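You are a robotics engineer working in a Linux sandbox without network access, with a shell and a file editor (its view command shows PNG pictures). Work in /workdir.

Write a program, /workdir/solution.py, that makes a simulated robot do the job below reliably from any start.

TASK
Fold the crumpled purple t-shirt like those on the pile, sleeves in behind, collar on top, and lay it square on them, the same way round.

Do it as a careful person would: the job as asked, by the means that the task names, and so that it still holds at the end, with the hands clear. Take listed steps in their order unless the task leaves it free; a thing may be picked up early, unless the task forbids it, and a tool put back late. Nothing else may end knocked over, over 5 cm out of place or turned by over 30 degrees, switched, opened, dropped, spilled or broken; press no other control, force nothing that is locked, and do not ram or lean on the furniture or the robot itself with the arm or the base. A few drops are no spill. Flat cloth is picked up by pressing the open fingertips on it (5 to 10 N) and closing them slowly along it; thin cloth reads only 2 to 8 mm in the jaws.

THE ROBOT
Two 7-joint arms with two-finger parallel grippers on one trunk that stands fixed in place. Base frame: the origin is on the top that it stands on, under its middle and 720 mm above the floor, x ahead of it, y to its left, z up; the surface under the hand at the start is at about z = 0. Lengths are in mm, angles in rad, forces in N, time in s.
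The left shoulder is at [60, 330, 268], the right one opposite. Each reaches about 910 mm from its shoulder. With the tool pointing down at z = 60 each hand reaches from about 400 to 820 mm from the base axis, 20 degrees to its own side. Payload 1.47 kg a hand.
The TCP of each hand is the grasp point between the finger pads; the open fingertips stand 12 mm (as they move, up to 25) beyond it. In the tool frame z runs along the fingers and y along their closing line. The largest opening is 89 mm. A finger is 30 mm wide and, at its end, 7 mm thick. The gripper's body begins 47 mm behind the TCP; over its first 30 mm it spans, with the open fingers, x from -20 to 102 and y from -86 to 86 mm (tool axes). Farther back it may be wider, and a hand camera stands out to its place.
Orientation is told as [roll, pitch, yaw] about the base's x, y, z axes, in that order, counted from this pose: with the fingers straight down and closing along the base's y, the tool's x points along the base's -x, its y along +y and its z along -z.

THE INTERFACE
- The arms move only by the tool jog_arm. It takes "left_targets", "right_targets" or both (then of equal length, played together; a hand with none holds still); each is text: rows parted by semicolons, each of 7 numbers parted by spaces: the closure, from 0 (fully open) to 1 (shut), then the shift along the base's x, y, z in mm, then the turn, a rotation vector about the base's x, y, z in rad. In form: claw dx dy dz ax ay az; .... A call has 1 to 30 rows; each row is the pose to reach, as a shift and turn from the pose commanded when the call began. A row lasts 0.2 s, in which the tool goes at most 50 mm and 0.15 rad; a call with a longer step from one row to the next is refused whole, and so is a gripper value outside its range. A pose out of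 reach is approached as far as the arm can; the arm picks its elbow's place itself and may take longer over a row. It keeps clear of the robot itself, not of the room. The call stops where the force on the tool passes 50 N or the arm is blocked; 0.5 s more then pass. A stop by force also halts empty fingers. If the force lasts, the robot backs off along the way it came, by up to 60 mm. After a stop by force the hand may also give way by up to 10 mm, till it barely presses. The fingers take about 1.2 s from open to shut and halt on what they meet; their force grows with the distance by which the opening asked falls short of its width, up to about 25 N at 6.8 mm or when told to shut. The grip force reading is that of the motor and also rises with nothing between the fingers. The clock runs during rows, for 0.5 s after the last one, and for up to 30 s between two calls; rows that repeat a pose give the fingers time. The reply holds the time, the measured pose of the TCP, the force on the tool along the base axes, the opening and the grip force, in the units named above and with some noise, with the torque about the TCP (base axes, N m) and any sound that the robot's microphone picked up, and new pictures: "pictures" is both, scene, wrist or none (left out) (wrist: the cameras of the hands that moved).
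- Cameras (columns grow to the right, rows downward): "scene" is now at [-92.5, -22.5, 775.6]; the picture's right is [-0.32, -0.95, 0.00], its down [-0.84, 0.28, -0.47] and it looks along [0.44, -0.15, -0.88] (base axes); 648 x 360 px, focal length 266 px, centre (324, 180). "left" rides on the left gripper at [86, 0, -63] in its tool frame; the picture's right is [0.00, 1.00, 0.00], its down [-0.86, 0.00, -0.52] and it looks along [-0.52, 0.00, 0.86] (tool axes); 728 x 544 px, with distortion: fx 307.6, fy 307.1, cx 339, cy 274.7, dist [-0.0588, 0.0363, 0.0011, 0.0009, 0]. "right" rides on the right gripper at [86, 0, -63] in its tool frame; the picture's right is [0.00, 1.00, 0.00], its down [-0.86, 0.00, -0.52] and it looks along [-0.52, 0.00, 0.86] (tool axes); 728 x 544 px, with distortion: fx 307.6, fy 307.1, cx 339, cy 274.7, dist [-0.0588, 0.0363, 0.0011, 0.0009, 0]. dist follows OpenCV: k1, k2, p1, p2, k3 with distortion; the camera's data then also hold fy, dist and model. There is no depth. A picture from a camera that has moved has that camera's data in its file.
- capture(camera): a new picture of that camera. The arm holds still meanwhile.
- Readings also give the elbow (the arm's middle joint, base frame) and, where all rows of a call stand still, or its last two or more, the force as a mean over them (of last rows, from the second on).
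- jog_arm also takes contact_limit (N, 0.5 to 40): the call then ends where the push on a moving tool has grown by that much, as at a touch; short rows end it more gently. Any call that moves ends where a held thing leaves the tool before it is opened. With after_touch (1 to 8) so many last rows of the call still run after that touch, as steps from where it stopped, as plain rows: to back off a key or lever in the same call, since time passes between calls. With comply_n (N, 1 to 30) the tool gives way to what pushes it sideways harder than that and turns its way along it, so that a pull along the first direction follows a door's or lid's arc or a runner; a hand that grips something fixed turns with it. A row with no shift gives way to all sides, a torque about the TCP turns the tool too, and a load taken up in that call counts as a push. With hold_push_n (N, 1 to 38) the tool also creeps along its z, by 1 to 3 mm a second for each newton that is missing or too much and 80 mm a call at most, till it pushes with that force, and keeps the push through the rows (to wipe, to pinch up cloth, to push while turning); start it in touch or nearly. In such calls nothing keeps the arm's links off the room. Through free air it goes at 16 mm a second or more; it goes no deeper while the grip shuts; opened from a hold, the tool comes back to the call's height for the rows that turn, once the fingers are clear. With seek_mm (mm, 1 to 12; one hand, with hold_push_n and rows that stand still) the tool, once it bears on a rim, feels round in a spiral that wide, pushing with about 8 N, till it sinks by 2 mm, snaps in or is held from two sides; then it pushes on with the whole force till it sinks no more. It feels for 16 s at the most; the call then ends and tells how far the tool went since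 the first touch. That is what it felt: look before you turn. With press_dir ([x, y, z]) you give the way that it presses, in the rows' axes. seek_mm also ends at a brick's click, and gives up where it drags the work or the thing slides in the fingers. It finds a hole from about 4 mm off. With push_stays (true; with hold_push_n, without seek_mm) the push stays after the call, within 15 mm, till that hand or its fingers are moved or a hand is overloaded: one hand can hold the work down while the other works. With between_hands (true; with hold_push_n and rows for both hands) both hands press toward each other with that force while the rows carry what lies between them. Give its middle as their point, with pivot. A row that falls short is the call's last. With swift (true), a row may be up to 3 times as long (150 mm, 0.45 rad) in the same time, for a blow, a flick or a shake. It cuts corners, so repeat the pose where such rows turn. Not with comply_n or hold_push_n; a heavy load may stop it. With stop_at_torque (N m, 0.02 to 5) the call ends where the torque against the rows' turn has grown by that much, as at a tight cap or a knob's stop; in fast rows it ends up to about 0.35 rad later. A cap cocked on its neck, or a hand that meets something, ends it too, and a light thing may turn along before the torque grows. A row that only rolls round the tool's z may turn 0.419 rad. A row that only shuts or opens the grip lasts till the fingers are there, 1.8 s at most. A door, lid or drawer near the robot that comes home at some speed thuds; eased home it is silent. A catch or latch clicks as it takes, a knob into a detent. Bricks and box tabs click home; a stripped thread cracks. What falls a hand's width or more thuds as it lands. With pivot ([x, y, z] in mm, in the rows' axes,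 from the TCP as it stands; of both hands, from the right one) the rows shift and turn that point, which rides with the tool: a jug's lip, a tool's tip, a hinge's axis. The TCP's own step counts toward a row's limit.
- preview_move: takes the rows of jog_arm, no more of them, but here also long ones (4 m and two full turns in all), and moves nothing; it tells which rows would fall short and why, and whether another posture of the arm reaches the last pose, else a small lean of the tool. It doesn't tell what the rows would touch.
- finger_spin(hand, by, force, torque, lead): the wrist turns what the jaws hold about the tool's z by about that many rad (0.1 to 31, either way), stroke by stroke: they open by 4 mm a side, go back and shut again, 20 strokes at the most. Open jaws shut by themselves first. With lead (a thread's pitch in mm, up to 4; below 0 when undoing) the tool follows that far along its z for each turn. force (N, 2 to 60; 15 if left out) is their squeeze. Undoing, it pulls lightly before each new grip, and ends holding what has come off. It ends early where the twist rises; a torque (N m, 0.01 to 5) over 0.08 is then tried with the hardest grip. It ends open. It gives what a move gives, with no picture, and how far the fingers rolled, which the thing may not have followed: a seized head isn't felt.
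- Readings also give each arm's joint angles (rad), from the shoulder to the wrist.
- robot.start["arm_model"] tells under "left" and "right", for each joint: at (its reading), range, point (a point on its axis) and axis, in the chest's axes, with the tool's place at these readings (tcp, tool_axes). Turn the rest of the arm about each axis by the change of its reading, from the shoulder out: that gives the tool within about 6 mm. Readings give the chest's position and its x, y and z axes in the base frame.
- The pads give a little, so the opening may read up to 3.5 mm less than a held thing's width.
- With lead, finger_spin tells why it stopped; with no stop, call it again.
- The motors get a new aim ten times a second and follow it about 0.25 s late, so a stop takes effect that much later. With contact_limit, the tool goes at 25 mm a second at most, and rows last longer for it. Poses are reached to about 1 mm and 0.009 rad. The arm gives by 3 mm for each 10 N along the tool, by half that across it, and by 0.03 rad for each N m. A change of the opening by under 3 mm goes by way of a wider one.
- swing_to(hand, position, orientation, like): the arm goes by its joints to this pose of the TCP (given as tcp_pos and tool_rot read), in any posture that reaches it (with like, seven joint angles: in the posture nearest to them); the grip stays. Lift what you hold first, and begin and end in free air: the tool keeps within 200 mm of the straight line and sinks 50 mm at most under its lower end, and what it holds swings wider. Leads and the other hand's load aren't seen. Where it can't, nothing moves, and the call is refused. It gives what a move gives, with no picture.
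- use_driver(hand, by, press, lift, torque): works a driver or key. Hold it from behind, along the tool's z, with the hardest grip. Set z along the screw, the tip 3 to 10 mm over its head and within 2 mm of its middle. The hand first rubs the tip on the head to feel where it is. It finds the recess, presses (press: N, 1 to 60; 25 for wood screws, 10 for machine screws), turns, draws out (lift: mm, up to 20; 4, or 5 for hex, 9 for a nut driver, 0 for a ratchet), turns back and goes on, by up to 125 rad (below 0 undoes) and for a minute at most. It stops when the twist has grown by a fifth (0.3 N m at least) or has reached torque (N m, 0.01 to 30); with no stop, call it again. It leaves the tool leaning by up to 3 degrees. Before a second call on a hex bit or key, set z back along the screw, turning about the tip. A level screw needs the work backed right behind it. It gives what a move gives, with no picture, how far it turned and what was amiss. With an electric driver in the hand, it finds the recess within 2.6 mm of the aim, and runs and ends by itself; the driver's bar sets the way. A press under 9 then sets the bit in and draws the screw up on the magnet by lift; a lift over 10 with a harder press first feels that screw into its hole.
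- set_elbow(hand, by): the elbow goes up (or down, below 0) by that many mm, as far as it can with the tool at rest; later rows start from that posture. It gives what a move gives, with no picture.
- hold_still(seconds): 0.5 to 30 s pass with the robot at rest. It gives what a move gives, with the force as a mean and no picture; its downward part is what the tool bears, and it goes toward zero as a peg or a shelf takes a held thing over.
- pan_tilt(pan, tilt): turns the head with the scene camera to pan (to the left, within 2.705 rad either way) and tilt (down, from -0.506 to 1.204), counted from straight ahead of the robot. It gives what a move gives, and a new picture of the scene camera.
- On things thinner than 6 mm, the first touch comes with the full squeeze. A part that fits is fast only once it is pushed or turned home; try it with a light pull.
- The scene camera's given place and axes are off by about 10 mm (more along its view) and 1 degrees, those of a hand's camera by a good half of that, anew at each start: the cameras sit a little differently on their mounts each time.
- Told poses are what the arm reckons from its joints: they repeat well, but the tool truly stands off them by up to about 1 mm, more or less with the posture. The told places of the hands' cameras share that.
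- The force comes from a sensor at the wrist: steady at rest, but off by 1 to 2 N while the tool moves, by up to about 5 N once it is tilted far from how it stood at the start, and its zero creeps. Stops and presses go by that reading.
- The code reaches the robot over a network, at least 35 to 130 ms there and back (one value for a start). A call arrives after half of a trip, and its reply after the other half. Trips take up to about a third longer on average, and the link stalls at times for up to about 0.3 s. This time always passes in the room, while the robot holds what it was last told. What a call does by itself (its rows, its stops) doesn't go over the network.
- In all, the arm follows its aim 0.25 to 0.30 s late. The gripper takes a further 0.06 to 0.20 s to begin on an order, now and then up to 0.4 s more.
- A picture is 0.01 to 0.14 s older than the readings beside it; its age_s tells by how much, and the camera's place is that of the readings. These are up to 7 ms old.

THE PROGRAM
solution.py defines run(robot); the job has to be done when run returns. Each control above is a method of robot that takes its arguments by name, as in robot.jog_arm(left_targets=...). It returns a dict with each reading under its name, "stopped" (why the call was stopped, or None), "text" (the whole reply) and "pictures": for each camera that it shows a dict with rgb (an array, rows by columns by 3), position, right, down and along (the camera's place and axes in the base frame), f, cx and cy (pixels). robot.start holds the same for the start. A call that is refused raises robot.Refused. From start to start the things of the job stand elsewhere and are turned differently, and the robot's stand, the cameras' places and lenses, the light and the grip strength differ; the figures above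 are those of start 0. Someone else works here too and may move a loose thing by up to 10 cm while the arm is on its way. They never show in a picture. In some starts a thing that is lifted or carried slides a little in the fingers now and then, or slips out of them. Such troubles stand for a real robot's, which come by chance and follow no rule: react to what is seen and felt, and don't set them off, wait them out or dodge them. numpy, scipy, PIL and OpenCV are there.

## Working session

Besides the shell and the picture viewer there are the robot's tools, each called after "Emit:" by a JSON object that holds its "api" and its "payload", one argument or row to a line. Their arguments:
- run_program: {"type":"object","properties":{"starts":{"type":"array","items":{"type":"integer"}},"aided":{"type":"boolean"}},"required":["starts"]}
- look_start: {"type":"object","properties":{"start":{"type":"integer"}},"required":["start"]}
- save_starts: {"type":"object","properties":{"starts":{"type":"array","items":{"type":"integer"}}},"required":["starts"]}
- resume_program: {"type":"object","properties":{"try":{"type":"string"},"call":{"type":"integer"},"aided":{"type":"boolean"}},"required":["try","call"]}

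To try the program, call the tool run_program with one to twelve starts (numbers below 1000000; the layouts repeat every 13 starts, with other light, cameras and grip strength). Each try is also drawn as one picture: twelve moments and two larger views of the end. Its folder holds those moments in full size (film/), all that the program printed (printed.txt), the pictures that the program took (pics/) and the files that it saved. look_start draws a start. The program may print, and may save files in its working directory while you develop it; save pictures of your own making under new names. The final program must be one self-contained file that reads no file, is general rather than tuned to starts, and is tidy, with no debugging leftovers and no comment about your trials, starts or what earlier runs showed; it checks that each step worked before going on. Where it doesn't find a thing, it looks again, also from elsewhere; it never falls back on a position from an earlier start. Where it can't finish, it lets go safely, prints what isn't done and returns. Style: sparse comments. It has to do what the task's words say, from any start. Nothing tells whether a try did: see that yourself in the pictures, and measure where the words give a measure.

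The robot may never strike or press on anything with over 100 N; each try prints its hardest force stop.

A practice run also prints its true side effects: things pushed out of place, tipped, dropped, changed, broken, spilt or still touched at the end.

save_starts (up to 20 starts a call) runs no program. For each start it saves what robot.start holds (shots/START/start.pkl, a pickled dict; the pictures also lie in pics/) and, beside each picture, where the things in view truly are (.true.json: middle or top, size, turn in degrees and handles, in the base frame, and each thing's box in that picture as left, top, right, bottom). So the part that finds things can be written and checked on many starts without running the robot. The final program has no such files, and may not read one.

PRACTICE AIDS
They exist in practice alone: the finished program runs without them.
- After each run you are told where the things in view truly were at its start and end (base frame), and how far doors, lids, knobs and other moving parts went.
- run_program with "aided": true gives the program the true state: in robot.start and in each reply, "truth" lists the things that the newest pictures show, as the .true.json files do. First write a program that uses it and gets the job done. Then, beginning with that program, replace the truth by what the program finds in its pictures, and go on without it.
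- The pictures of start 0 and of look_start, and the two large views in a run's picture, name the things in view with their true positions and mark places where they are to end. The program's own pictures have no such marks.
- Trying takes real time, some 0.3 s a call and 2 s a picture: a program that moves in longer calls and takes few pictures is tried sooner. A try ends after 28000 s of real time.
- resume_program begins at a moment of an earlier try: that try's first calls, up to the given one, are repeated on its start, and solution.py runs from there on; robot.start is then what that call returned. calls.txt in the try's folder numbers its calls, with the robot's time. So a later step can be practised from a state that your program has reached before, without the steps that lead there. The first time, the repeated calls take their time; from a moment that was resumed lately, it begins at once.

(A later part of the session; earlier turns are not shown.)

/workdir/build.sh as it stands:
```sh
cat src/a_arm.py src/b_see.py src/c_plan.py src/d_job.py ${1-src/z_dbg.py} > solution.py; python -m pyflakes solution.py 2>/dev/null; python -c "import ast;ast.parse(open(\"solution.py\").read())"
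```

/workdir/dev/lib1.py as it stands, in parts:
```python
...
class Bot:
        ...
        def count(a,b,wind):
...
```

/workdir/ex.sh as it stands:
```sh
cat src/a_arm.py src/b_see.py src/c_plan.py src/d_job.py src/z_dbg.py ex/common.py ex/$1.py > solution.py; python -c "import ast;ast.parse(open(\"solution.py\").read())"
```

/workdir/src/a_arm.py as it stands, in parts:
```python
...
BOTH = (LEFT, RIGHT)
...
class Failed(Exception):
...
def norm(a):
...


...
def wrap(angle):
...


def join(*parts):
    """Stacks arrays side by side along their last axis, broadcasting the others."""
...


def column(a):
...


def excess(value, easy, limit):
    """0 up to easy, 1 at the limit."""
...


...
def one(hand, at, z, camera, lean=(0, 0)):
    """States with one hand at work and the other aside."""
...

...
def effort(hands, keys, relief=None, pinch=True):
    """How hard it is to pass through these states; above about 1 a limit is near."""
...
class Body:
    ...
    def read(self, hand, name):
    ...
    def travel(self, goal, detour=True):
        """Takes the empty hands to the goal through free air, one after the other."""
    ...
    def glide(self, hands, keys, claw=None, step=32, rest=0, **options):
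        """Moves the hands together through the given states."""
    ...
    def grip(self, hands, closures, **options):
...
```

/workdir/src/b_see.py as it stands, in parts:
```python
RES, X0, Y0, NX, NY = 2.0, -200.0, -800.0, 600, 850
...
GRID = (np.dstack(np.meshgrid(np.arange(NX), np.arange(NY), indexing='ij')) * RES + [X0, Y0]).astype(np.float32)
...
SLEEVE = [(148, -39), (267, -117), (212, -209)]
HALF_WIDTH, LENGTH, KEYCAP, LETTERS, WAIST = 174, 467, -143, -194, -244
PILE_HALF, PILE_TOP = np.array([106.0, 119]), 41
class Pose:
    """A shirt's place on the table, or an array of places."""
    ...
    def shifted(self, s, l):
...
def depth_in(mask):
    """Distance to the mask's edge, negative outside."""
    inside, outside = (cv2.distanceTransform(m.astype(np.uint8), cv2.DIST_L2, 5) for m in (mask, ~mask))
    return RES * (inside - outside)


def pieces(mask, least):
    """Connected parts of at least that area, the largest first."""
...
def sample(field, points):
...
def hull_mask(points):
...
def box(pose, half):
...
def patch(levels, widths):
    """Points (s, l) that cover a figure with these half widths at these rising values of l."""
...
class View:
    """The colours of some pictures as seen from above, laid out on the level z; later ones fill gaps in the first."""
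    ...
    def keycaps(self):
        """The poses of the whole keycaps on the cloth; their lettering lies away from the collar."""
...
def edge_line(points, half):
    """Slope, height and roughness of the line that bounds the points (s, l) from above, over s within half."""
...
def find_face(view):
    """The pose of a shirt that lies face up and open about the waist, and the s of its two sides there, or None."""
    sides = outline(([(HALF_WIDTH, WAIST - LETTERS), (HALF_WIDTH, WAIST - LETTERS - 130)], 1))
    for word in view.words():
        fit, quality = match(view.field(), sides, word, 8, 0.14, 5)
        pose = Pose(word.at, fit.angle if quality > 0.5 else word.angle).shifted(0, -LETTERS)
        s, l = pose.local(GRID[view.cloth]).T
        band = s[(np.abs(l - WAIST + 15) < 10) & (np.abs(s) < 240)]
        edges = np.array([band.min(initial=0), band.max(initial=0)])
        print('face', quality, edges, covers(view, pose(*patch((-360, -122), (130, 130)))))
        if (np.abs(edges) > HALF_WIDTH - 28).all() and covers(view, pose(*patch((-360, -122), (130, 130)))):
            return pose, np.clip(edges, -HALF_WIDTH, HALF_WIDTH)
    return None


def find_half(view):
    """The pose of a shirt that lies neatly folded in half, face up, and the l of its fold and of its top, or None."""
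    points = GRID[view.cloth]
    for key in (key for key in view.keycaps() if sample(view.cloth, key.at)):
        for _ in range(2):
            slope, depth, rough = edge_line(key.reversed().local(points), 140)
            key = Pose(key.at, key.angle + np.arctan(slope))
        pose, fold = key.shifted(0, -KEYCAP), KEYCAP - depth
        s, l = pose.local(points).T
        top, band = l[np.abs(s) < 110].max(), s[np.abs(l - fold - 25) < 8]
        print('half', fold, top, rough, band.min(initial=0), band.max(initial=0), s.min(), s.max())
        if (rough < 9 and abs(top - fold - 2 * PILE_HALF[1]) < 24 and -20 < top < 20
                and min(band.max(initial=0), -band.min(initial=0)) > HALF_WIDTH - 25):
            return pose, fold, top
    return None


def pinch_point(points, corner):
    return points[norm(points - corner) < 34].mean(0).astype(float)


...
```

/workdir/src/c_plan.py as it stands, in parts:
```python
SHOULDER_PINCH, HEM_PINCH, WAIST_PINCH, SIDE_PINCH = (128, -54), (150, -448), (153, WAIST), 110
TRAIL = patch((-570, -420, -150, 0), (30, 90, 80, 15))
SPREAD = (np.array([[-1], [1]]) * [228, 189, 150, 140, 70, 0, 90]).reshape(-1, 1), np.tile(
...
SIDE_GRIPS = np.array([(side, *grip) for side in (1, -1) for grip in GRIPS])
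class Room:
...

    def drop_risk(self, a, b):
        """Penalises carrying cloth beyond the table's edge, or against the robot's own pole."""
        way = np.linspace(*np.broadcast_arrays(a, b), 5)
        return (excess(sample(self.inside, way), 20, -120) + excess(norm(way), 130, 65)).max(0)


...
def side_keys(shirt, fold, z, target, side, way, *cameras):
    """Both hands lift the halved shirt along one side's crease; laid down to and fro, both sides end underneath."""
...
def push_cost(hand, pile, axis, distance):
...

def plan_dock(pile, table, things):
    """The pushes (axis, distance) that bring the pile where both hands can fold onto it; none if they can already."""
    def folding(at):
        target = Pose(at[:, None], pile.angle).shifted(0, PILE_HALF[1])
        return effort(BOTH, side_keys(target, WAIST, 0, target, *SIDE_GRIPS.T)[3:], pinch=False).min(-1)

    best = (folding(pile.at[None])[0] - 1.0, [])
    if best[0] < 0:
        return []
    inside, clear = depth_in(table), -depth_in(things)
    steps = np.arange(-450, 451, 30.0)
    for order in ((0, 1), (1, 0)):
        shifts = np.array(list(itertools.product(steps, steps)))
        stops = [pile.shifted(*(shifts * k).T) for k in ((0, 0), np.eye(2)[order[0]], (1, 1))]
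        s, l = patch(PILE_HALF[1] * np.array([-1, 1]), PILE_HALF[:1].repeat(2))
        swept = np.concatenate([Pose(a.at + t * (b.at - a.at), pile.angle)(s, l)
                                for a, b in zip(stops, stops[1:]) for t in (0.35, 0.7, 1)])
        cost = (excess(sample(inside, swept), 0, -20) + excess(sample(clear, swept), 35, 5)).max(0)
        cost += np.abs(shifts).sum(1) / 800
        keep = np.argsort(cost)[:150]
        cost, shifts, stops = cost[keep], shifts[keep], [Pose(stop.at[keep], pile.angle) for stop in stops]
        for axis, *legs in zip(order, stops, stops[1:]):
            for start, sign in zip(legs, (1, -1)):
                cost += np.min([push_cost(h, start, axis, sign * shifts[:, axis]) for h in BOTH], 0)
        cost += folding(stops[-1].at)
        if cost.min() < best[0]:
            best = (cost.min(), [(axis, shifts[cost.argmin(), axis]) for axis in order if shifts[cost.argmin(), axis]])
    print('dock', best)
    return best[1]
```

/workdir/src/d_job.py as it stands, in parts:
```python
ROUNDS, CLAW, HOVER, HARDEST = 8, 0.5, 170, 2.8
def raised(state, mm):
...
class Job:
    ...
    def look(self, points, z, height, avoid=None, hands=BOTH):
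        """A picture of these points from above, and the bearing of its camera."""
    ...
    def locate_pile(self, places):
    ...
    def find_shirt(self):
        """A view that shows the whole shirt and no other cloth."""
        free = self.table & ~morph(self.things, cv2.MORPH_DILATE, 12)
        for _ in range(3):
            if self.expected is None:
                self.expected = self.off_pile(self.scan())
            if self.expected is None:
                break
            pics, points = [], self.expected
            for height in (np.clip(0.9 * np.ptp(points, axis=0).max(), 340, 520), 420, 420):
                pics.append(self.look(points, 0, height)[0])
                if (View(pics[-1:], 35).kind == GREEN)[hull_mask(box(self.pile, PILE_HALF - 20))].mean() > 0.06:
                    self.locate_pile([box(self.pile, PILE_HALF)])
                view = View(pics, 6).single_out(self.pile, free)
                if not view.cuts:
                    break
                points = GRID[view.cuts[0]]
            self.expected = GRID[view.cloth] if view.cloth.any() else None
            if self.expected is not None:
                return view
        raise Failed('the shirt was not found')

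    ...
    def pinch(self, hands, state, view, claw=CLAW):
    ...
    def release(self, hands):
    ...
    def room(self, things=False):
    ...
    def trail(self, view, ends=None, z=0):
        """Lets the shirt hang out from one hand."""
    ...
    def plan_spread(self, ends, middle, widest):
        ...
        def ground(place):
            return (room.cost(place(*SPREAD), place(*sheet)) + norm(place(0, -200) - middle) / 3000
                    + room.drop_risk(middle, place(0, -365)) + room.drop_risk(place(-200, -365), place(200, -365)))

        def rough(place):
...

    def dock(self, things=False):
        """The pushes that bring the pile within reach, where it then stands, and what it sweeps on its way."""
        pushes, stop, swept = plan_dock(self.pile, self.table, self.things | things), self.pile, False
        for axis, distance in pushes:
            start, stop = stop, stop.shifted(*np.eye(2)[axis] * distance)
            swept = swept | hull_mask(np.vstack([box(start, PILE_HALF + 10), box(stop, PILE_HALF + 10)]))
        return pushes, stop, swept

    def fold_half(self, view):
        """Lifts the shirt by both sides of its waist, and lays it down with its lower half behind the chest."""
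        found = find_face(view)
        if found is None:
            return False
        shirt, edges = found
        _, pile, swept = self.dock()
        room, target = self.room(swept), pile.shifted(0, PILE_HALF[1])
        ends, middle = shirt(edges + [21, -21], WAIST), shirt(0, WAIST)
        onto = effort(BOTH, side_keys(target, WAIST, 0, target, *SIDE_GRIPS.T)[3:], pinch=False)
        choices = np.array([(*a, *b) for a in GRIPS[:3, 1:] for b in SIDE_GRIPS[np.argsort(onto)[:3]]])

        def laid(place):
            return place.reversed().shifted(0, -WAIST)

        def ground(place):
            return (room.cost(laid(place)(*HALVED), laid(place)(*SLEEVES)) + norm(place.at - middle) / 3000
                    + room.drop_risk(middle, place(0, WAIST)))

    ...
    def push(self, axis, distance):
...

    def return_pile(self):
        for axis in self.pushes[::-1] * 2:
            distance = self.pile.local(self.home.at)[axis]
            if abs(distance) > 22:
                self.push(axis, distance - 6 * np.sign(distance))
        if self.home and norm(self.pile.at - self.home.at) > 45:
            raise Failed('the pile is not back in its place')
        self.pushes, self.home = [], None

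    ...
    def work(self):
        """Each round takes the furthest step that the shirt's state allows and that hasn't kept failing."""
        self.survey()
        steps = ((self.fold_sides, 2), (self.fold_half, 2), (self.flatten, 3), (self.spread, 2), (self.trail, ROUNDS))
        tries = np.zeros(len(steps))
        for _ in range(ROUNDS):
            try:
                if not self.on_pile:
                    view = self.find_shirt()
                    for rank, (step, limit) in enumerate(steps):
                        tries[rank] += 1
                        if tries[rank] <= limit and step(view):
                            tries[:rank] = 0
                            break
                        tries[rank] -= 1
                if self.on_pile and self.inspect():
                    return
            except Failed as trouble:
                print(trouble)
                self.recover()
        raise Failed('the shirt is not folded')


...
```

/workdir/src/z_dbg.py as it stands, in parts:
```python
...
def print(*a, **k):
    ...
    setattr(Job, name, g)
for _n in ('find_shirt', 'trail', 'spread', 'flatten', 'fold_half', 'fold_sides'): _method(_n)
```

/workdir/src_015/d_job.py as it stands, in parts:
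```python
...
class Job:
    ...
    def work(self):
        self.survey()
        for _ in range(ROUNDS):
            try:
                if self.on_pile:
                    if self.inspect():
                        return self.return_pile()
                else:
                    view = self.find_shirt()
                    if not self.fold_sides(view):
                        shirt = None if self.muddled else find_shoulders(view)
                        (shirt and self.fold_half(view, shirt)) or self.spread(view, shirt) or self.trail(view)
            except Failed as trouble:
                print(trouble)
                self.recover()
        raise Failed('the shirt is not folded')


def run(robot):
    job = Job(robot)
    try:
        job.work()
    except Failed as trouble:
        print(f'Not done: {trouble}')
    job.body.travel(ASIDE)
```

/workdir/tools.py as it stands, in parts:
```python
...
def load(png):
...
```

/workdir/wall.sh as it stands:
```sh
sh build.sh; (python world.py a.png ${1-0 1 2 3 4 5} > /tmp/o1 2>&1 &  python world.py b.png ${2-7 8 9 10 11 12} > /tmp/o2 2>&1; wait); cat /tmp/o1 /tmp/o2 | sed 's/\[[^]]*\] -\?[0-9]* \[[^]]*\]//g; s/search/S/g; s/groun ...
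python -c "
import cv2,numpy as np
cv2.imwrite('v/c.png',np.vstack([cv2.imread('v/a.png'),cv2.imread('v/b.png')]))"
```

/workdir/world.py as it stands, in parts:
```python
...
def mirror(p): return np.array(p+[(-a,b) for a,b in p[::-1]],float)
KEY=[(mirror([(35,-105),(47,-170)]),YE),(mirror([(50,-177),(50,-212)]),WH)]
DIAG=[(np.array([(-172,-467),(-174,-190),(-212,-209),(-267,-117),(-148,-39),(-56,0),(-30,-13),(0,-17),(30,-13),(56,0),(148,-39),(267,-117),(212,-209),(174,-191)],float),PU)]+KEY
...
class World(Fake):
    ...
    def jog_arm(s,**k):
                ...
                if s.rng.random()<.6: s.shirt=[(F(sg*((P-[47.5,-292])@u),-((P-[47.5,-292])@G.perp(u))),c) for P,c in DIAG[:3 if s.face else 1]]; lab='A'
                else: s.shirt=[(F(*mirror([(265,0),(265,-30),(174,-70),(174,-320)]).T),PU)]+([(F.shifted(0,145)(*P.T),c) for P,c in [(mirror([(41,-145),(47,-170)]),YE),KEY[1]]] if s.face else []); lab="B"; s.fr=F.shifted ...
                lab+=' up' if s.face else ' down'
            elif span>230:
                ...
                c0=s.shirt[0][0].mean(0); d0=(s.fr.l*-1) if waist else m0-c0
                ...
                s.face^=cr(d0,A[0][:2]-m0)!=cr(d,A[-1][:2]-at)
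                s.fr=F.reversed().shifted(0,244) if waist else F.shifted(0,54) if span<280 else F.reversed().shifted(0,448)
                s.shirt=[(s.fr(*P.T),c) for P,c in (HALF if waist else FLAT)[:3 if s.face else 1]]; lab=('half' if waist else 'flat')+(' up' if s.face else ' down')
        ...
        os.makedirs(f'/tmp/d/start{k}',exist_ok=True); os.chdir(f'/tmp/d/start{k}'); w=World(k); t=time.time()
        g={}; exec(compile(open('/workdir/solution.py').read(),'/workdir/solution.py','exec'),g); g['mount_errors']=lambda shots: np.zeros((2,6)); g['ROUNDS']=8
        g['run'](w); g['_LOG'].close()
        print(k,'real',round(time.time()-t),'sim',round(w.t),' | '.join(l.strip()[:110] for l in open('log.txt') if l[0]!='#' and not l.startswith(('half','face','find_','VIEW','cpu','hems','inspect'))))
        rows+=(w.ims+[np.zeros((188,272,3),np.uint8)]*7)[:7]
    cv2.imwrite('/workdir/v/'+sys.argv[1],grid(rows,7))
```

View /workdir/v/c.png

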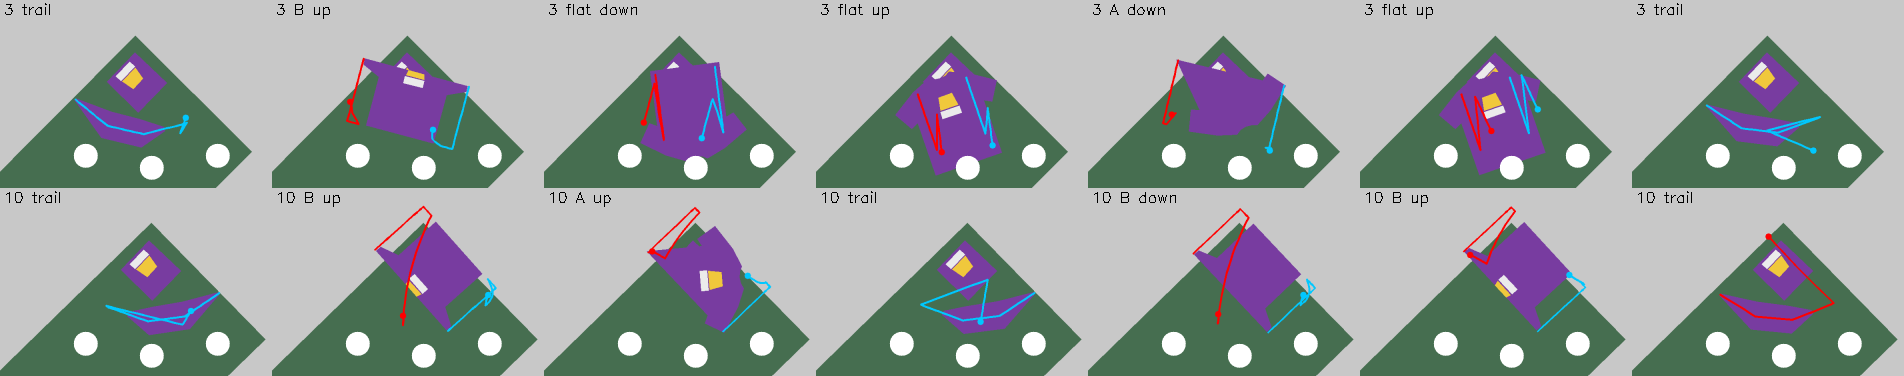

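```bash
cd /workdir; cp -r src src_016; python - <<'E'
import re
def sub(f, a, b, n=1):
    s = open(f'src/{f}.py').read(); assert s.count(a) >= 1, (f, a); assert n != 1 or s.count(a) == 1, (f, a, s.count(a)); open(f'src/{f}.py', 'w').write(s.replace(a, b))
sub('b_see', "174, 467, -143, -194, -244", "174, 467, -143, -202, -237")
sub('b_see', "return RES * (inside - outside)", "return RES * np.clip(inside - outside, -NY, NY)")
sub('b_see', "patch((-360, -122), (130, 130))", "patch((-360, -130), (130, 130))", 2)
sub('b_see', """        if (rough < 9 and abs(top - fold - 2 * PILE_HALF[1]) < 24 and -20 < top < 20
                and min(band.max(initial=0), -band.min(initial=0)) > HALF_WIDTH - 25):""",
"""        if (rough < 9 and 228 < top - fold < 262 and -20 < top < 20 and min(s.max(), -s.min()) > HALF_WIDTH + 12
                and min(band.max(initial=0), -band.min(initial=0)) > HALF_WIDTH - 25):""")
sub('b_see', """def pinch_point(""", '''def find_packet(view, pile):
    """The cloth on and about the pile, and the pose of the rectangle round it."""
    parts = [part for part in pieces(view.cloth, 20000) if sample(part, box(pile, PILE_HALF / 2)).any()]
    if not parts:
        raise Failed('the pile was not seen')
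    centre, _, angle = cv2.minAreaRect(GRID[parts[0]])
    return parts[0], Pose(centre, pile.angle + wrap(4 * (np.radians(angle) - pile.angle)) / 4)


def untidiness(view, points, pile):
    """How far the cloth is from lying square on the pile, keycap in the middle; up to 1 is neat."""
    edges = []
    for turn in range(4):
        side = Pose(pile.at, pile.angle + turn * np.pi / 2)
        local = side.local(points)
        slope, height, _ = edge_line(local, 80)
        half = PILE_HALF[1 - turn % 2]
        edges.append((abs(local[:, 1].max() - half) / 24, abs(slope) / 0.17,
                      (local[:, 1] - slope * local[:, 0] - height).max() / (15 if turn else 24)))
    keys = [max(norm(pile.local(key.at) - [0, -20]) / 22, abs(wrap(key.angle - pile.angle)) / 0.2)
            for key in view.keycaps()]
    print('inspect', pile.local(points).min(0), pile.local(points).max(0), np.round(edges, 2).tolist(), keys)
    return max(np.max(edges), min(keys, default=9))


def pinch_point(''')

s = open('src/c_plan.py').read()
s = s[:s.index('def plan_dock')] + '''def stacking_effort(pile):
    target = Pose(pile.at[..., None, :], pile.angle).shifted(0, PILE_HALF[1])
    return effort(BOTH, side_keys(target, WAIST, 0, target, *SIDE_GRIPS.T)[3:], pinch=False)


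def out_of_reach(pile):
    return stacking_effort(pile).min(-1)


def in_the_way(pile):
    """How much the pile crowds the place where both hands can lay a shirt out."""
    return excess((np.abs(pile.local(WORK_SPOT)) - PILE_HALF).max(-1), 130, 85)


def plan_pushes(pile, table, things, trouble):
    """The pushes (axis, distance) that lessen the trouble with the pile's place; none if that is small."""
    best = (trouble(pile) - 1.0, [])
    if best[0] < 0:
        return []
    inside, clear = depth_in(table), -depth_in(things)
    steps = np.arange(-450, 451, 15.0)
    shifts = np.array(list(itertools.product(steps, steps)))
    s, l = patch(PILE_HALF[1] * np.array([-1, 1]), PILE_HALF[:1].repeat(2))
    for order in ((0, 1), (1, 0)):
        stops = [pile.shifted(*(shifts * k).T) for k in ((0, 0), np.eye(2)[order[0]], (1, 1))]
        swept = np.concatenate([Pose(a.at + t * (b.at - a.at), pile.angle)(s, l)
                                for a, b in zip(stops, stops[1:]) for t in (0.35, 0.7, 1)])
        cost = (excess(sample(inside, swept), -5, -25) + excess(sample(clear, swept), 35, 5)).max(0)
        cost += np.abs(shifts).sum(1) / 800
        keep = np.argsort(cost)[:600]
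        cost, moves, stops = cost[keep], shifts[keep], [Pose(stop.at[keep], pile.angle) for stop in stops]
        for axis, *legs in zip(order, stops, stops[1:]):
            for start, sign in zip(legs, (1, -1)):
                cost += np.min([push_cost(h, start, axis, sign * moves[:, axis]) for h in BOTH], 0)
        cost += trouble(stops[-1])
        if cost.min() < best[0]:
            best = (cost.min(), [(axis, moves[cost.argmin(), axis]) for axis in order if moves[cost.argmin(), axis]])
    print('dock', best)
    return best[1]
'''
open('src/c_plan.py', 'w').write(s)
sub('c_plan', "TRAIL = patch(", "WORK_SPOT = np.array([240, 0])\nTRAIL = patch(")
sub('c_plan', """    def drop_risk(self, a, b):""", '''    def brink(self, points):
        """Penalises letting go of cloth at the table's edge."""
        return excess(sample(self.inside, points), 35, 10).max(0)

    def drop_risk(self, a, b):''')
sub('d_job', """                    + room.drop_risk(middle, place(0, -365)) + room.drop_risk(place(-200, -365), place(200, -365)))""",
"""                    + room.drop_risk(middle, place(0, -365)) + room.drop_risk(place(-200, -365), place(200, -365))
                    + room.brink(place(column([-110, 110]), -20)))""")
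sub('d_job', "plan_dock(self.pile, self.table, self.things | things), self.pile, False", "plan_pushes(self.pile, self.table, self.things, out_of_reach), self.pile, False")
sub('d_job', '''    def dock(self, things=False):
        """The pushes that bring the pile within reach, where it then stands, and what it sweeps on its way."""''', '''    def dock(self):
        """Where the pile will stand once it is within reach, and what it sweeps on its way there."""''')
sub('d_job', "return pushes, stop, swept", "return stop, swept")
sub('d_job', "_, pile, swept = self.dock()", "pile, swept = self.dock()")
sub('d_job', "        onto = effort(BOTH, side_keys(target, WAIST, 0, target, *SIDE_GRIPS.T)[3:], pinch=False)\n", "")
sub('d_job', "np.argsort(onto)[:3]", "np.argsort(stacking_effort(pile))[:3]")
s = open('src/d_job.py').read()
a, b = s.index("        try:\n            self.locate_pile([box(self.pile, PILE_HALF)])"), s.index("    def return_pile")
s = s[:a] + '''        if self.on_pile:
            self.pile = find_packet(self.view_packet(), self.pile)[1]
        else:
            self.locate_pile([box(self.pile, PILE_HALF)])

    def move_pile(self, view, trouble):
        pushes = plan_pushes(self.pile, self.table, self.things | view.cloth, trouble)
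        for axis, distance in pushes:
            self.home = self.home or self.pile
            self.pushes.append(axis)
            self.push(axis, distance)
        return bool(pushes)

    def make_room(self, view):
        return not self.pushes and self.move_pile(view, lambda pile: in_the_way(pile) + out_of_reach(pile) / 99)

    def fold_sides(self, view):
        """Carries the halved shirt to the pile, and folds its sides under as it lays it there."""
        found = find_half(view)
        if found is None:
            return False
        self.locate_pile([box(self.pile, PILE_HALF)])
        self.move_pile(view, out_of_reach)
        shirt, fold, top = found
        target = self.pile.shifted(0, -(fold + top) / 2)
        costs = effort(BOTH, side_keys(shirt, fold, 0, target, *SIDE_GRIPS.T), self.room().relief)
        print('side', costs)
        if costs.min() > HARDEST + 1:
            return False
        keys = side_keys(shirt, fold, 0, target, *SIDE_GRIPS[costs.argmin()])
        self.pinch(BOTH, keys[0], view, 0.4)
        self.expected = None
        self.body.glide(BOTH, keys[1:4], step=34, rest=3)
        self.on_pile = True
        self.body.glide(BOTH, keys[4:], step=28)
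        self.release(BOTH)
        return True

    def view_packet(self):
        return View([self.look(box(self.pile, PILE_HALF), PILE_TOP, 380)[0]], PILE_TOP + 16)

    def inspect(self):
        """Whether the shirt lies neatly on the pile; if not, it is taken off again."""
        view = self.view_packet()
        view.cloth = find_packet(view, self.pile)[0]
        if untidiness(view, GRID[view.cloth], self.pile) <= 1:
            return True
        print('the shirt does not lie neatly on the pile')
        corners = sorted(box(self.pile, PILE_HALF - 28), key=lambda corner: -sample(depth_in(self.table), corner))
        self.trail(view, corners, PILE_TOP + 8)
        return False

    def pat(self):
        """Presses down the two corners of the fold."""
        for side in (1, -1):
            spot, cameras = self.pile(side * 78, -88), np.arange(12) * np.pi / 6
            hand, state = min(((h, one(h, spot, PILE_TOP + 30, c)) for h in BOTH for c in cameras),
                              key=lambda choice: effort(choice[:1], choice[1:]))
            self.body.travel(raised(state, 120))
            self.body.glide((hand,), [raised(state, 45), state], 0.7, step=25)
            self.body.grip((hand,), [0.7] * 8, hold_push_n=5)
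            self.body.glide((hand,), [raised(state, 120)], step=45)

''' + s[b:]
s = s.replace("""        steps = ((self.fold_sides, 2), (self.fold_half, 2), (self.flatten, 3), (self.spread, 2), (self.trail, ROUNDS))
""", """        steps = ((self.make_room, 1), (self.fold_sides, 2), (self.fold_half, 2), (self.flatten, 3), (self.spread, 2),
                 (self.trail, ROUNDS))
""")
open('src/d_job.py', 'w').write(s)
E
grep -n "fold_sides'" src/z_dbg.py; sed -i "s/'fold_half', 'fold_sides')/'fold_half', 'fold_sides', 'make_room')/" src/z_dbg.py
sed -i "s/g\['ROUNDS'\]=8/g['ROUNDS']=8; g['Job'].inspect=lambda s: True; g['Job'].view_packet=lambda s: g['View']([s.look(g['box'](s.pile, g['PILE_HALF']), 41, 380)[0]], 35)/; s/shifted(0,244)/shifted(0,237)/; s/(50,-177),(50,-212)/(50,-183),(50,-221)/; s/(47,-170)/(47,-176)/g" world.py
sh wall.sh "3" "10"
```

```text
72:for _n in ('find_shirt', 'trail', 'spread', 'flatten', 'fold_half', 'fold_sides'): _method(_n)
3 real 15 sim 324 dock ((0.35954162), [(1, (-60.0))]) | make_room | S 1.06 g 0.21  | S 0.94 g 0.17  | trail | S 3.03 g 1.54  | why | spread | S 6.75 g 0.01  | why 0:strain1=1.1(q7 -0.0) 3:strain0=0.5(q7 2.7) 4:strain0=0.5(q7 2.7) | flatten | S 2.87 g 0.01  | why 3:strain0=0.5(q7 0.2) 4:strain0=0.5(q7 0.2) | flatten | S 9.14 g 4.52  | why 3:strain1=0.7(q7 -0.5) 4:strain1=0.7(q7 -0.5) 5:strain1=1.3(q7 -0.2) | why 0:strain0=1.5(q7 2.4) 1:strain0=0.8(q7 2.8) 2:strain0=2.2(q7 3.1) | fold_half |  | S 21.96 g 1.70  | why 0:strain1=8.7(q7 2.0) 0:lean1=0.6 0:tilt1=3.0 1:strain1=8.7(q7 0.7) 2:strain1=2.7(q7 0.0) 3:strain0=2.6(q7 | S 9.31 g 1.65  | why 1:strain1=4.4(q7 1.6) 2:strain1=2.3(q7 0.3) 3:strain0=2.8(q7 2.5) 4:strain0=2.8(q7 2.5) 5:strain0=1.8(q7 2 | S 0.48 g 0.21  | S 0.58 g 0.17  | trail | S 2.96 g 1.60  | why | spread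 | Not done: the shirt is not folded | Not done: the pile was not found
10 real 13 sim 310 dock ((0.8012123), [(0, (-75.0))]) | make_room | S 2.06 g 0.19  | why 2:strain0=1.6(q7 -0.9) | S 1.02 g 0.04  | trail | S 4.06 g 2.31  | why 3:strain1=0.7(q7 1.9) 4:strain1=0.7(q7 1.9) | spread | S 4.97 g 0.02  | why | flatten | S 8.76 g 0.05  | why 0:strain1=4.4(q7 0.3) | S 3.96 g 2.15  | why 3:strain1=0.7(q7 2.0) 4:strain1=0.7(q7 2.0) | spread | S 2.03 g 0.03  | why | flatten | S 5.89 g 4.10  | why 5:strain0=0.5(q7 0.7) | why 0:strain1=0.9(q7 -0.4) | fold_half |  | fold_sides 
```

View /workdir/v/c.png

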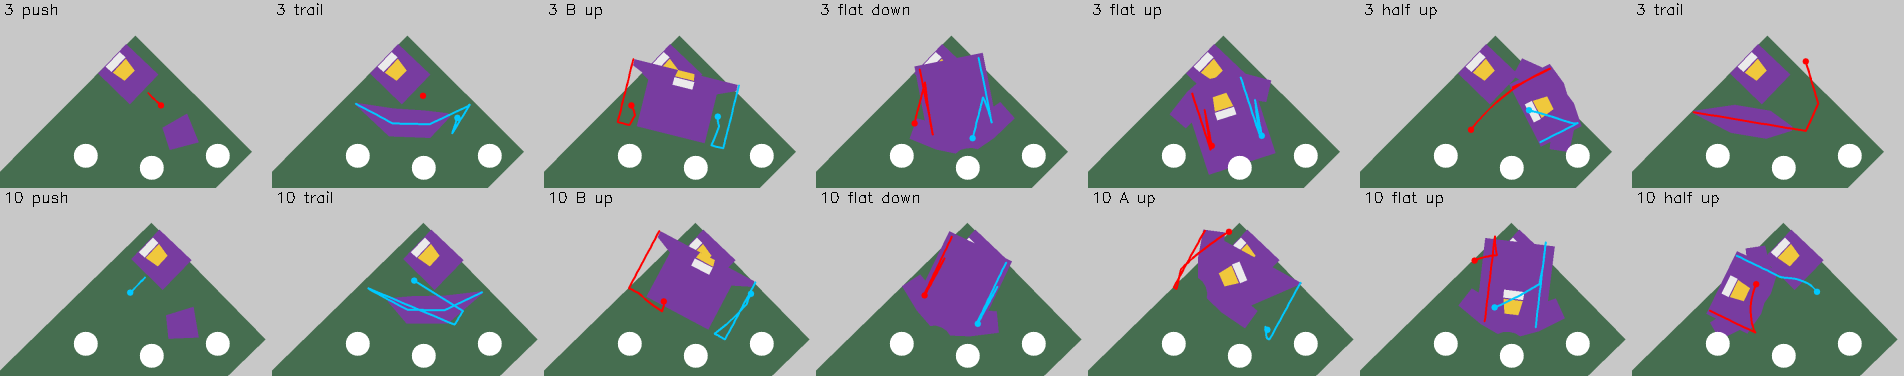

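```bash
cd /workdir; python - <<'E'
exec(open('/dev/stdin').read()) if 0 else None
def sub(f, a, b, n=1):
    s = open(f'src/{f}.py').read(); assert s.count(a) >= 1, (f, a); assert n != 1 or s.count(a) == 1, (f, a, s.count(a)); open(f'src/{f}.py', 'w').write(s.replace(a, b))
sub('c_plan', "return excess((np.abs(pile.local(WORK_SPOT)) - PILE_HALF).max(-1), 130, 85)", "return np.maximum(160 - norm(np.maximum(np.abs(pile.local(WORK_SPOT)) - PILE_HALF, 0)), 0) / 25")
E
cat > sub.py <<'E'
def sub(f, a, b, n=1):
    s = open(f'/workdir/src/{f}.py').read(); assert s.count(a) == n, (f, a, s.count(a)); open(f'/workdir/src/{f}.py', 'w').write(s.replace(a, b))
E
sed -i 's/rows+=(w.ims+\[np.zeros((188,272,3),np.uint8)\]\*7)\[:7\]/rows+=(w.ims+[np.zeros((188,272,3),np.uint8)]*14)[:7*int(os.environ.get("R",1))]/' world.py
R=2 sh wall.sh "3" "10"
```

```text
3 real 9 sim 246 dock ((1.7544712), [(1, (-75.0))]) | make_room | S 1.03 g 0.21  | S 0.94 g 0.17  | trail | S 3.04 g 1.52  | why | spread | S 5.00 g 0.02  | why 0:strain1=1.1(q7 -0.0) 6:strain0=1.6(q7 3.0) | flatten | S 7.79 g 4.53  | why 5:strain1=0.6(q7 -0.2) | why 0:strain0=1.4(q7 2.3) 1:strain0=0.6(q7 2.8) 2:strain0=2.0(q7 3.1) | fold_half |  | fold_sides 
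10 real 11 sim 303 dock ((2.2890887), [(0, (-75.0)), (1, (-60.0))]) | make_room | S 1.87 g 0.06  | S 0.72 g 0.06  | trail | S 4.49 g 2.64  | why 3:strain0=0.7(q7 1.8) 4:strain0=0.7(q7 1.8) 5:strain0=0.6(q7 1.6) | spread | S 4.72 g 0.01  | why | flatten | S 2.75 g 0.03  | why 3:strain0=0.6(q7 0.2) 4:strain0=0.6(q7 0.2) | flatten | S 5.16 g 2.68  | why 0:strain0=0.5(q7 2.6) 1:strain0=0.5(q7 2.6) 2:strain0=0.5(q7 2.6) 6:strain1=0.8(q7 0.3) | why 0:strain0=0.8(q7 2.6) 1:strain0=0.9(q7 2.9) | fold_half |  | fold_sides 
```

View /workdir/v/c.png

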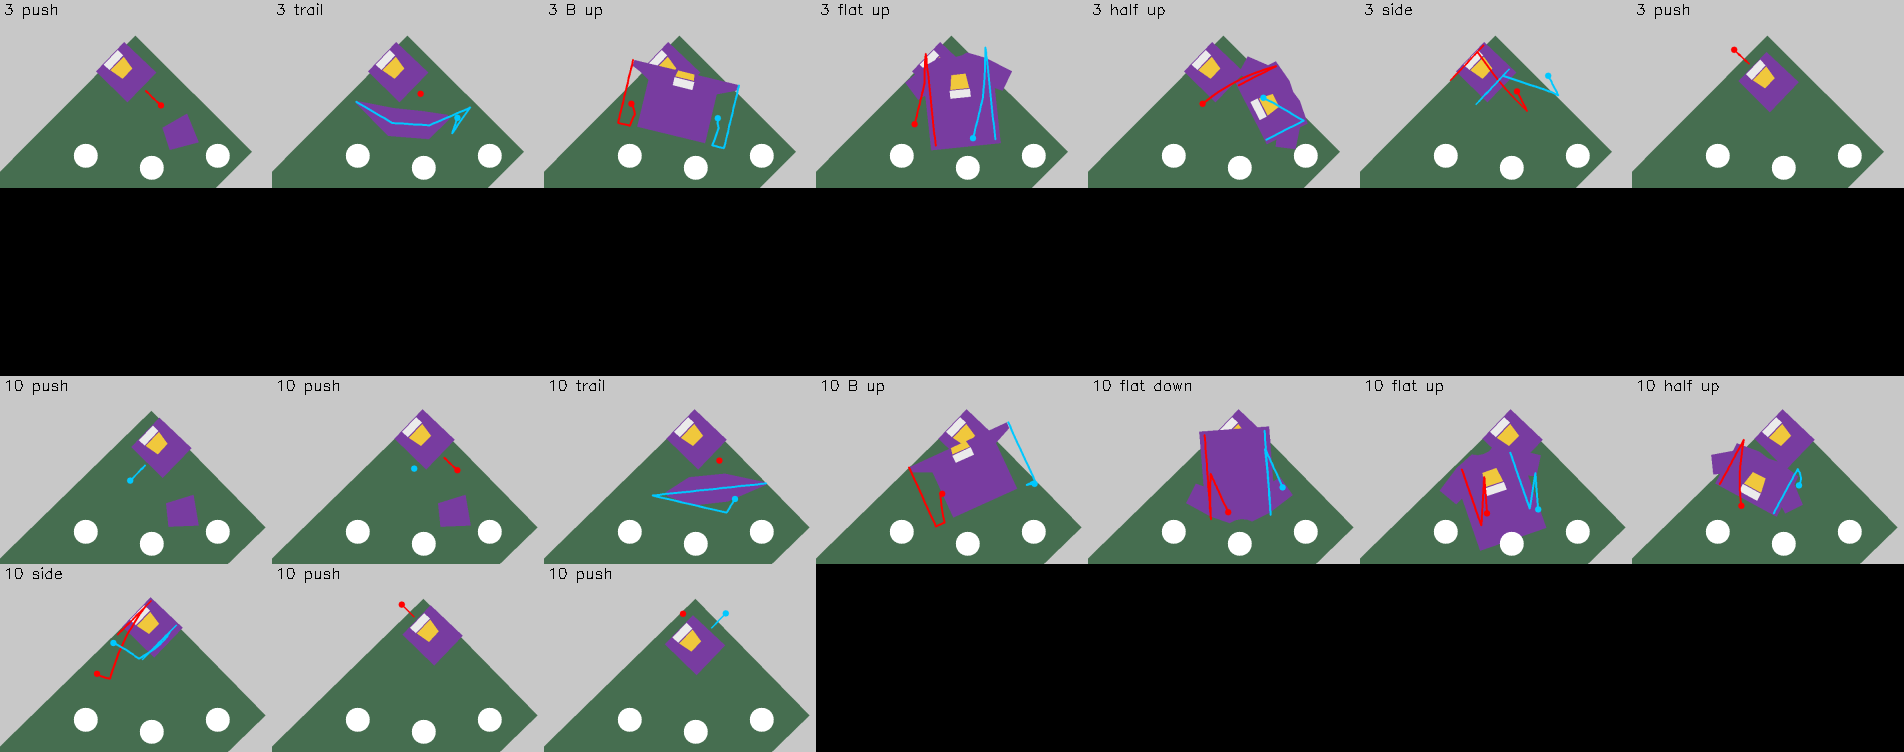

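```bash
cd /workdir; cat > t4.py <<'E'
exec(''.join(open(f'src/{n}.py').read() for n in ('a_arm','b_see','c_plan')))
np.set_printoptions(precision=2,suppress=True,linewidth=200)
for k,at in ((3,(427,75)),(10,(427,5))):
    pile=Pose(at,np.radians(226)); table=hull_mask(np.load(f'v/table{k}.npy')); inside=depth_in(table)
    print(k,sample(inside,box(pile,PILE_HALF)))
    for sh in ((-45,-75),(-60,-75),(-30,-75),(-75,-60)):
      for order in ((0,1),(1,0)):
        stops=[pile.shifted(*(np.array(sh)*q)) for q in ((0,0),np.eye(2)[order[0]],(1,1))]
        print(sh,order,sample(inside,box(stops[-1],PILE_HALF)),in_the_way(stops[-1]).round(2),out_of_reach(stops[-1]).round(2),[[round(float(push_cost(h,st,ax,sg*sh[ax])),1) for h in BOTH] for ax,*legs in zip(order,stops,stops[1:]) for st,sg in zip(legs,(1,-1))])
E
python t4.py
```

```text
3 [263.2  53.2  50.4  53.2]
(-45, -75) (0, 1) [214.39 -22.4  -26.79   8.4 ] 0.74 0.15 [[1.9, 0.1], [0.1, 0.1], [0.1, 2.6], [0.1, 1.5]]
(-45, -75) (1, 0) [214.39 -22.4  -26.79   8.4 ] 0.74 0.15 [[0.1, 2.8], [0.1, 1.5], [0.9, 0.1], [0.1, 0.1]]
(-60, -75) (0, 1) [204.4  -22.4  -28.39  -7.19] 0.62 0.13 [[1.9, 0.1], [0.1, 0.1], [0.1, 2.4], [0.1, 1.6]]
(-60, -75) (1, 0) [204.4  -22.4  -28.39  -7.19] 0.62 0.13 [[0.1, 2.8], [0.1, 1.5], [0.9, 0.1], [0.1, 0.1]]
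(-30, -75) (0, 1) [214.39 -23.99 -26.79  23.99] 0.8 0.17 [[1.9, 0.1], [0.1, 0.1], [0.1, 2.9], [0.1, 1.5]]
(-30, -75) (1, 0) [214.39 -23.99 -26.79  23.99] 0.8 0.17 [[0.1, 2.8], [0.1, 1.5], [0.9, 0.1], [0.1, 0.1]]
(-75, -60) (0, 1) [189.19  -9.99 -22.79 -22.4 ] 1.0 0.16 [[1.9, 0.1], [0.1, 0.1], [0.1, 2.1], [0.1, 0.9]]
(-75, -60) (1, 0) [189.19  -9.99 -22.79 -22.4 ] 1.0 0.16 [[0.1, 2.8], [0.1, 0.8], [1.1, 0.1], [0.1, 0.1]]
10 [270.39  51.99  47.56  60.39]
(-45, -75) (0, 1) [212.8  -23.99 -30.8   15.59] 1.85 0.23 [[2.8, 0.1], [0.1, 0.1], [0.1, 1.8], [0.1, 0.2]]
(-45, -75) (1, 0) [212.8  -23.99 -30.8   15.59] 1.85 0.23 [[0.1, 2.6], [0.1, 0.2], [1.5, 0.1], [0.1, 0.1]]
(-60, -75) (0, 1) [211.59 -23.99 -32.39   2.  ] 1.46 0.2 [[2.8, 0.1], [0.1, 0.1], [0.1, 1.6], [0.1, 0.3]]
(-60, -75) (1, 0) [211.59 -23.99 -32.39   2.  ] 1.46 0.2 [[0.1, 2.6], [0.1, 0.2], [1.6, 0.1], [0.1, 0.1]]
(-30, -75) (0, 1) [212.8 -25.2 -30.8  30.8] 2.2 0.26 [[2.8, 0.1], [0.1, 0.1], [0.1, 2.1], [0.1, 0.2]]
(-30, -75) (1, 0) [212.8 -25.2 -30.8  30.8] 2.2 0.26 [[0.1, 2.6], [0.1, 0.2], [1.5, 0.1], [0.1, 0.1]]
(-75, -60) (0, 1) [196.   -11.2  -19.18 -15.59] 1.41 0.22 [[2.8, 0.1], [0.1, 0.1], [0.1, 1.4], [0.1, 0.2]]
(-75, -60) (1, 0) [196.   -11.2  -19.18 -15.59] 1.41 0.22 [[0.1, 2.6], [0.1, 0.2], [1.8, 0.1], [0.2, 0.1]]
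```

```bash
cd /workdir; python - <<'E'
from sub import sub
sub('c_plan', "return np.maximum(160 - norm(np.maximum(np.abs(pile.local(WORK_SPOT)) - PILE_HALF, 0)), 0) / 25", "gaps = [norm(np.maximum(np.abs(pile.local(spot)) - PILE_HALF, 0)) for spot in WORK_SPOTS]\n    return np.maximum(165 - np.array(gaps), 0).mean(0) / 27")
sub('c_plan', "WORK_SPOT = np.array([240, 0])", "WORK_SPOTS = np.array([[240, 60], [240, -60]])")
E
R=2 sh wall.sh "3 0" "10"
```

```text
3 real 26 sim 318 dock ((1.5887895), [(0, (-60.0)), (1, (-60.0))]) | make_room | S 0.87 g 0.01  | S 0.66 g 0.19  | trail | S 2.87 g 1.33  | why | spread | S 6.85 g 0.01  | why 0:strain1=1.4(q7 -0.0) | flatten | S 8.84 g 0.01  | why 0:strain0=0.8(q7 1.3) 0:strain1=3.1(q7 0.2) 3:strain0=3.3(q7 3.1) 4:strain0=3.3(q7 3.1) 5:strain0=1.8(q7 2 | S 3.58 g 1.31  | why 2:strain0=1.0(q7 -0.1) | spread | S 3.05 g 0.03  | why 0:strain0=0.6(q7 -0.1) | flatten | S 3.00 g 0.87  | why | why 1:strain0=0.8(q7 1.7) 3:strain1=1.3(q7 3.0) | fold_half |  | S 0.38 g 0.08  | S 0.47 g 0.05  | trail | Not done: the shirt is not folded
0 real 39 sim 262 dock ((0.7582474029785049), []) | S 0.45 g 0.11  | S 0.28 g 0.10  | trail | dock ((0.7582474029785049), []) | S 1.70 g 0.72  | S 1.89 g 1.02  | S 0.70 g 0.15  | S 0.10 g 0.03  | trail | dock ((0.7582474029785049), []) | S 1.72 g 0.74  | S 1.73 g 0.83  | S 0.58 g 0.16  | S 0.11 g 0.03  | trail | dock ((0.7582474029785049), []) | S 2.00 g 0.65  | S 2.33 g 1.34  | why | S 0.56 g 0.04  | S 0.24 g 0.13  | trail | dock ((0.7582474029785049), []) | S 1.74 g 0.76  | S 2.04 g 0.89  | why 6:strain1=0.5(q7 -0.5) | S 0.46 g 0.13  | S 0.14 g 0.06  | trail | dock ((0.7582474029785049), []) | S 1.75 g 0.74  | S 1.99 g 0.78  | S 0.84 g 0.02  | S 0.31 g 0.16  | trail | dock ((0.7582474029785049), []) | S 1.75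 g 0.63  | S 1.92 g 0.76  | S 0.54 g 0.14  | S 0.13 g 0.05  | trail | dock ((0.7582474029785049), []) | S 1.75 g 0.76  | S 1.97 g 0.89  | S 0.55 g 0.16  | S 0.13 g 0.03  | trail | Not done: the shirt is not folded
10 real 20 sim 303 dock ((1.8575172), [(0, (-75.0)), (1, (-60.0))]) | make_room | S 1.87 g 0.06  | S 0.72 g 0.06  | trail | S 4.49 g 2.64  | why 3:strain0=0.7(q7 1.8) 4:strain0=0.7(q7 1.8) 5:strain0=0.6(q7 1.6) | spread | S 4.72 g 0.01  | why | flatten | S 2.75 g 0.03  | why 3:strain0=0.6(q7 0.2) 4:strain0=0.6(q7 0.2) | flatten | S 5.16 g 2.68  | why 0:strain0=0.5(q7 2.6) 1:strain0=0.5(q7 2.6) 2:strain0=0.5(q7 2.6) 6:strain1=0.8(q7 0.3) | why 0:strain0=0.8(q7 2.6) 1:strain0=0.9(q7 2.9) | fold_half |  | fold_sides 
```

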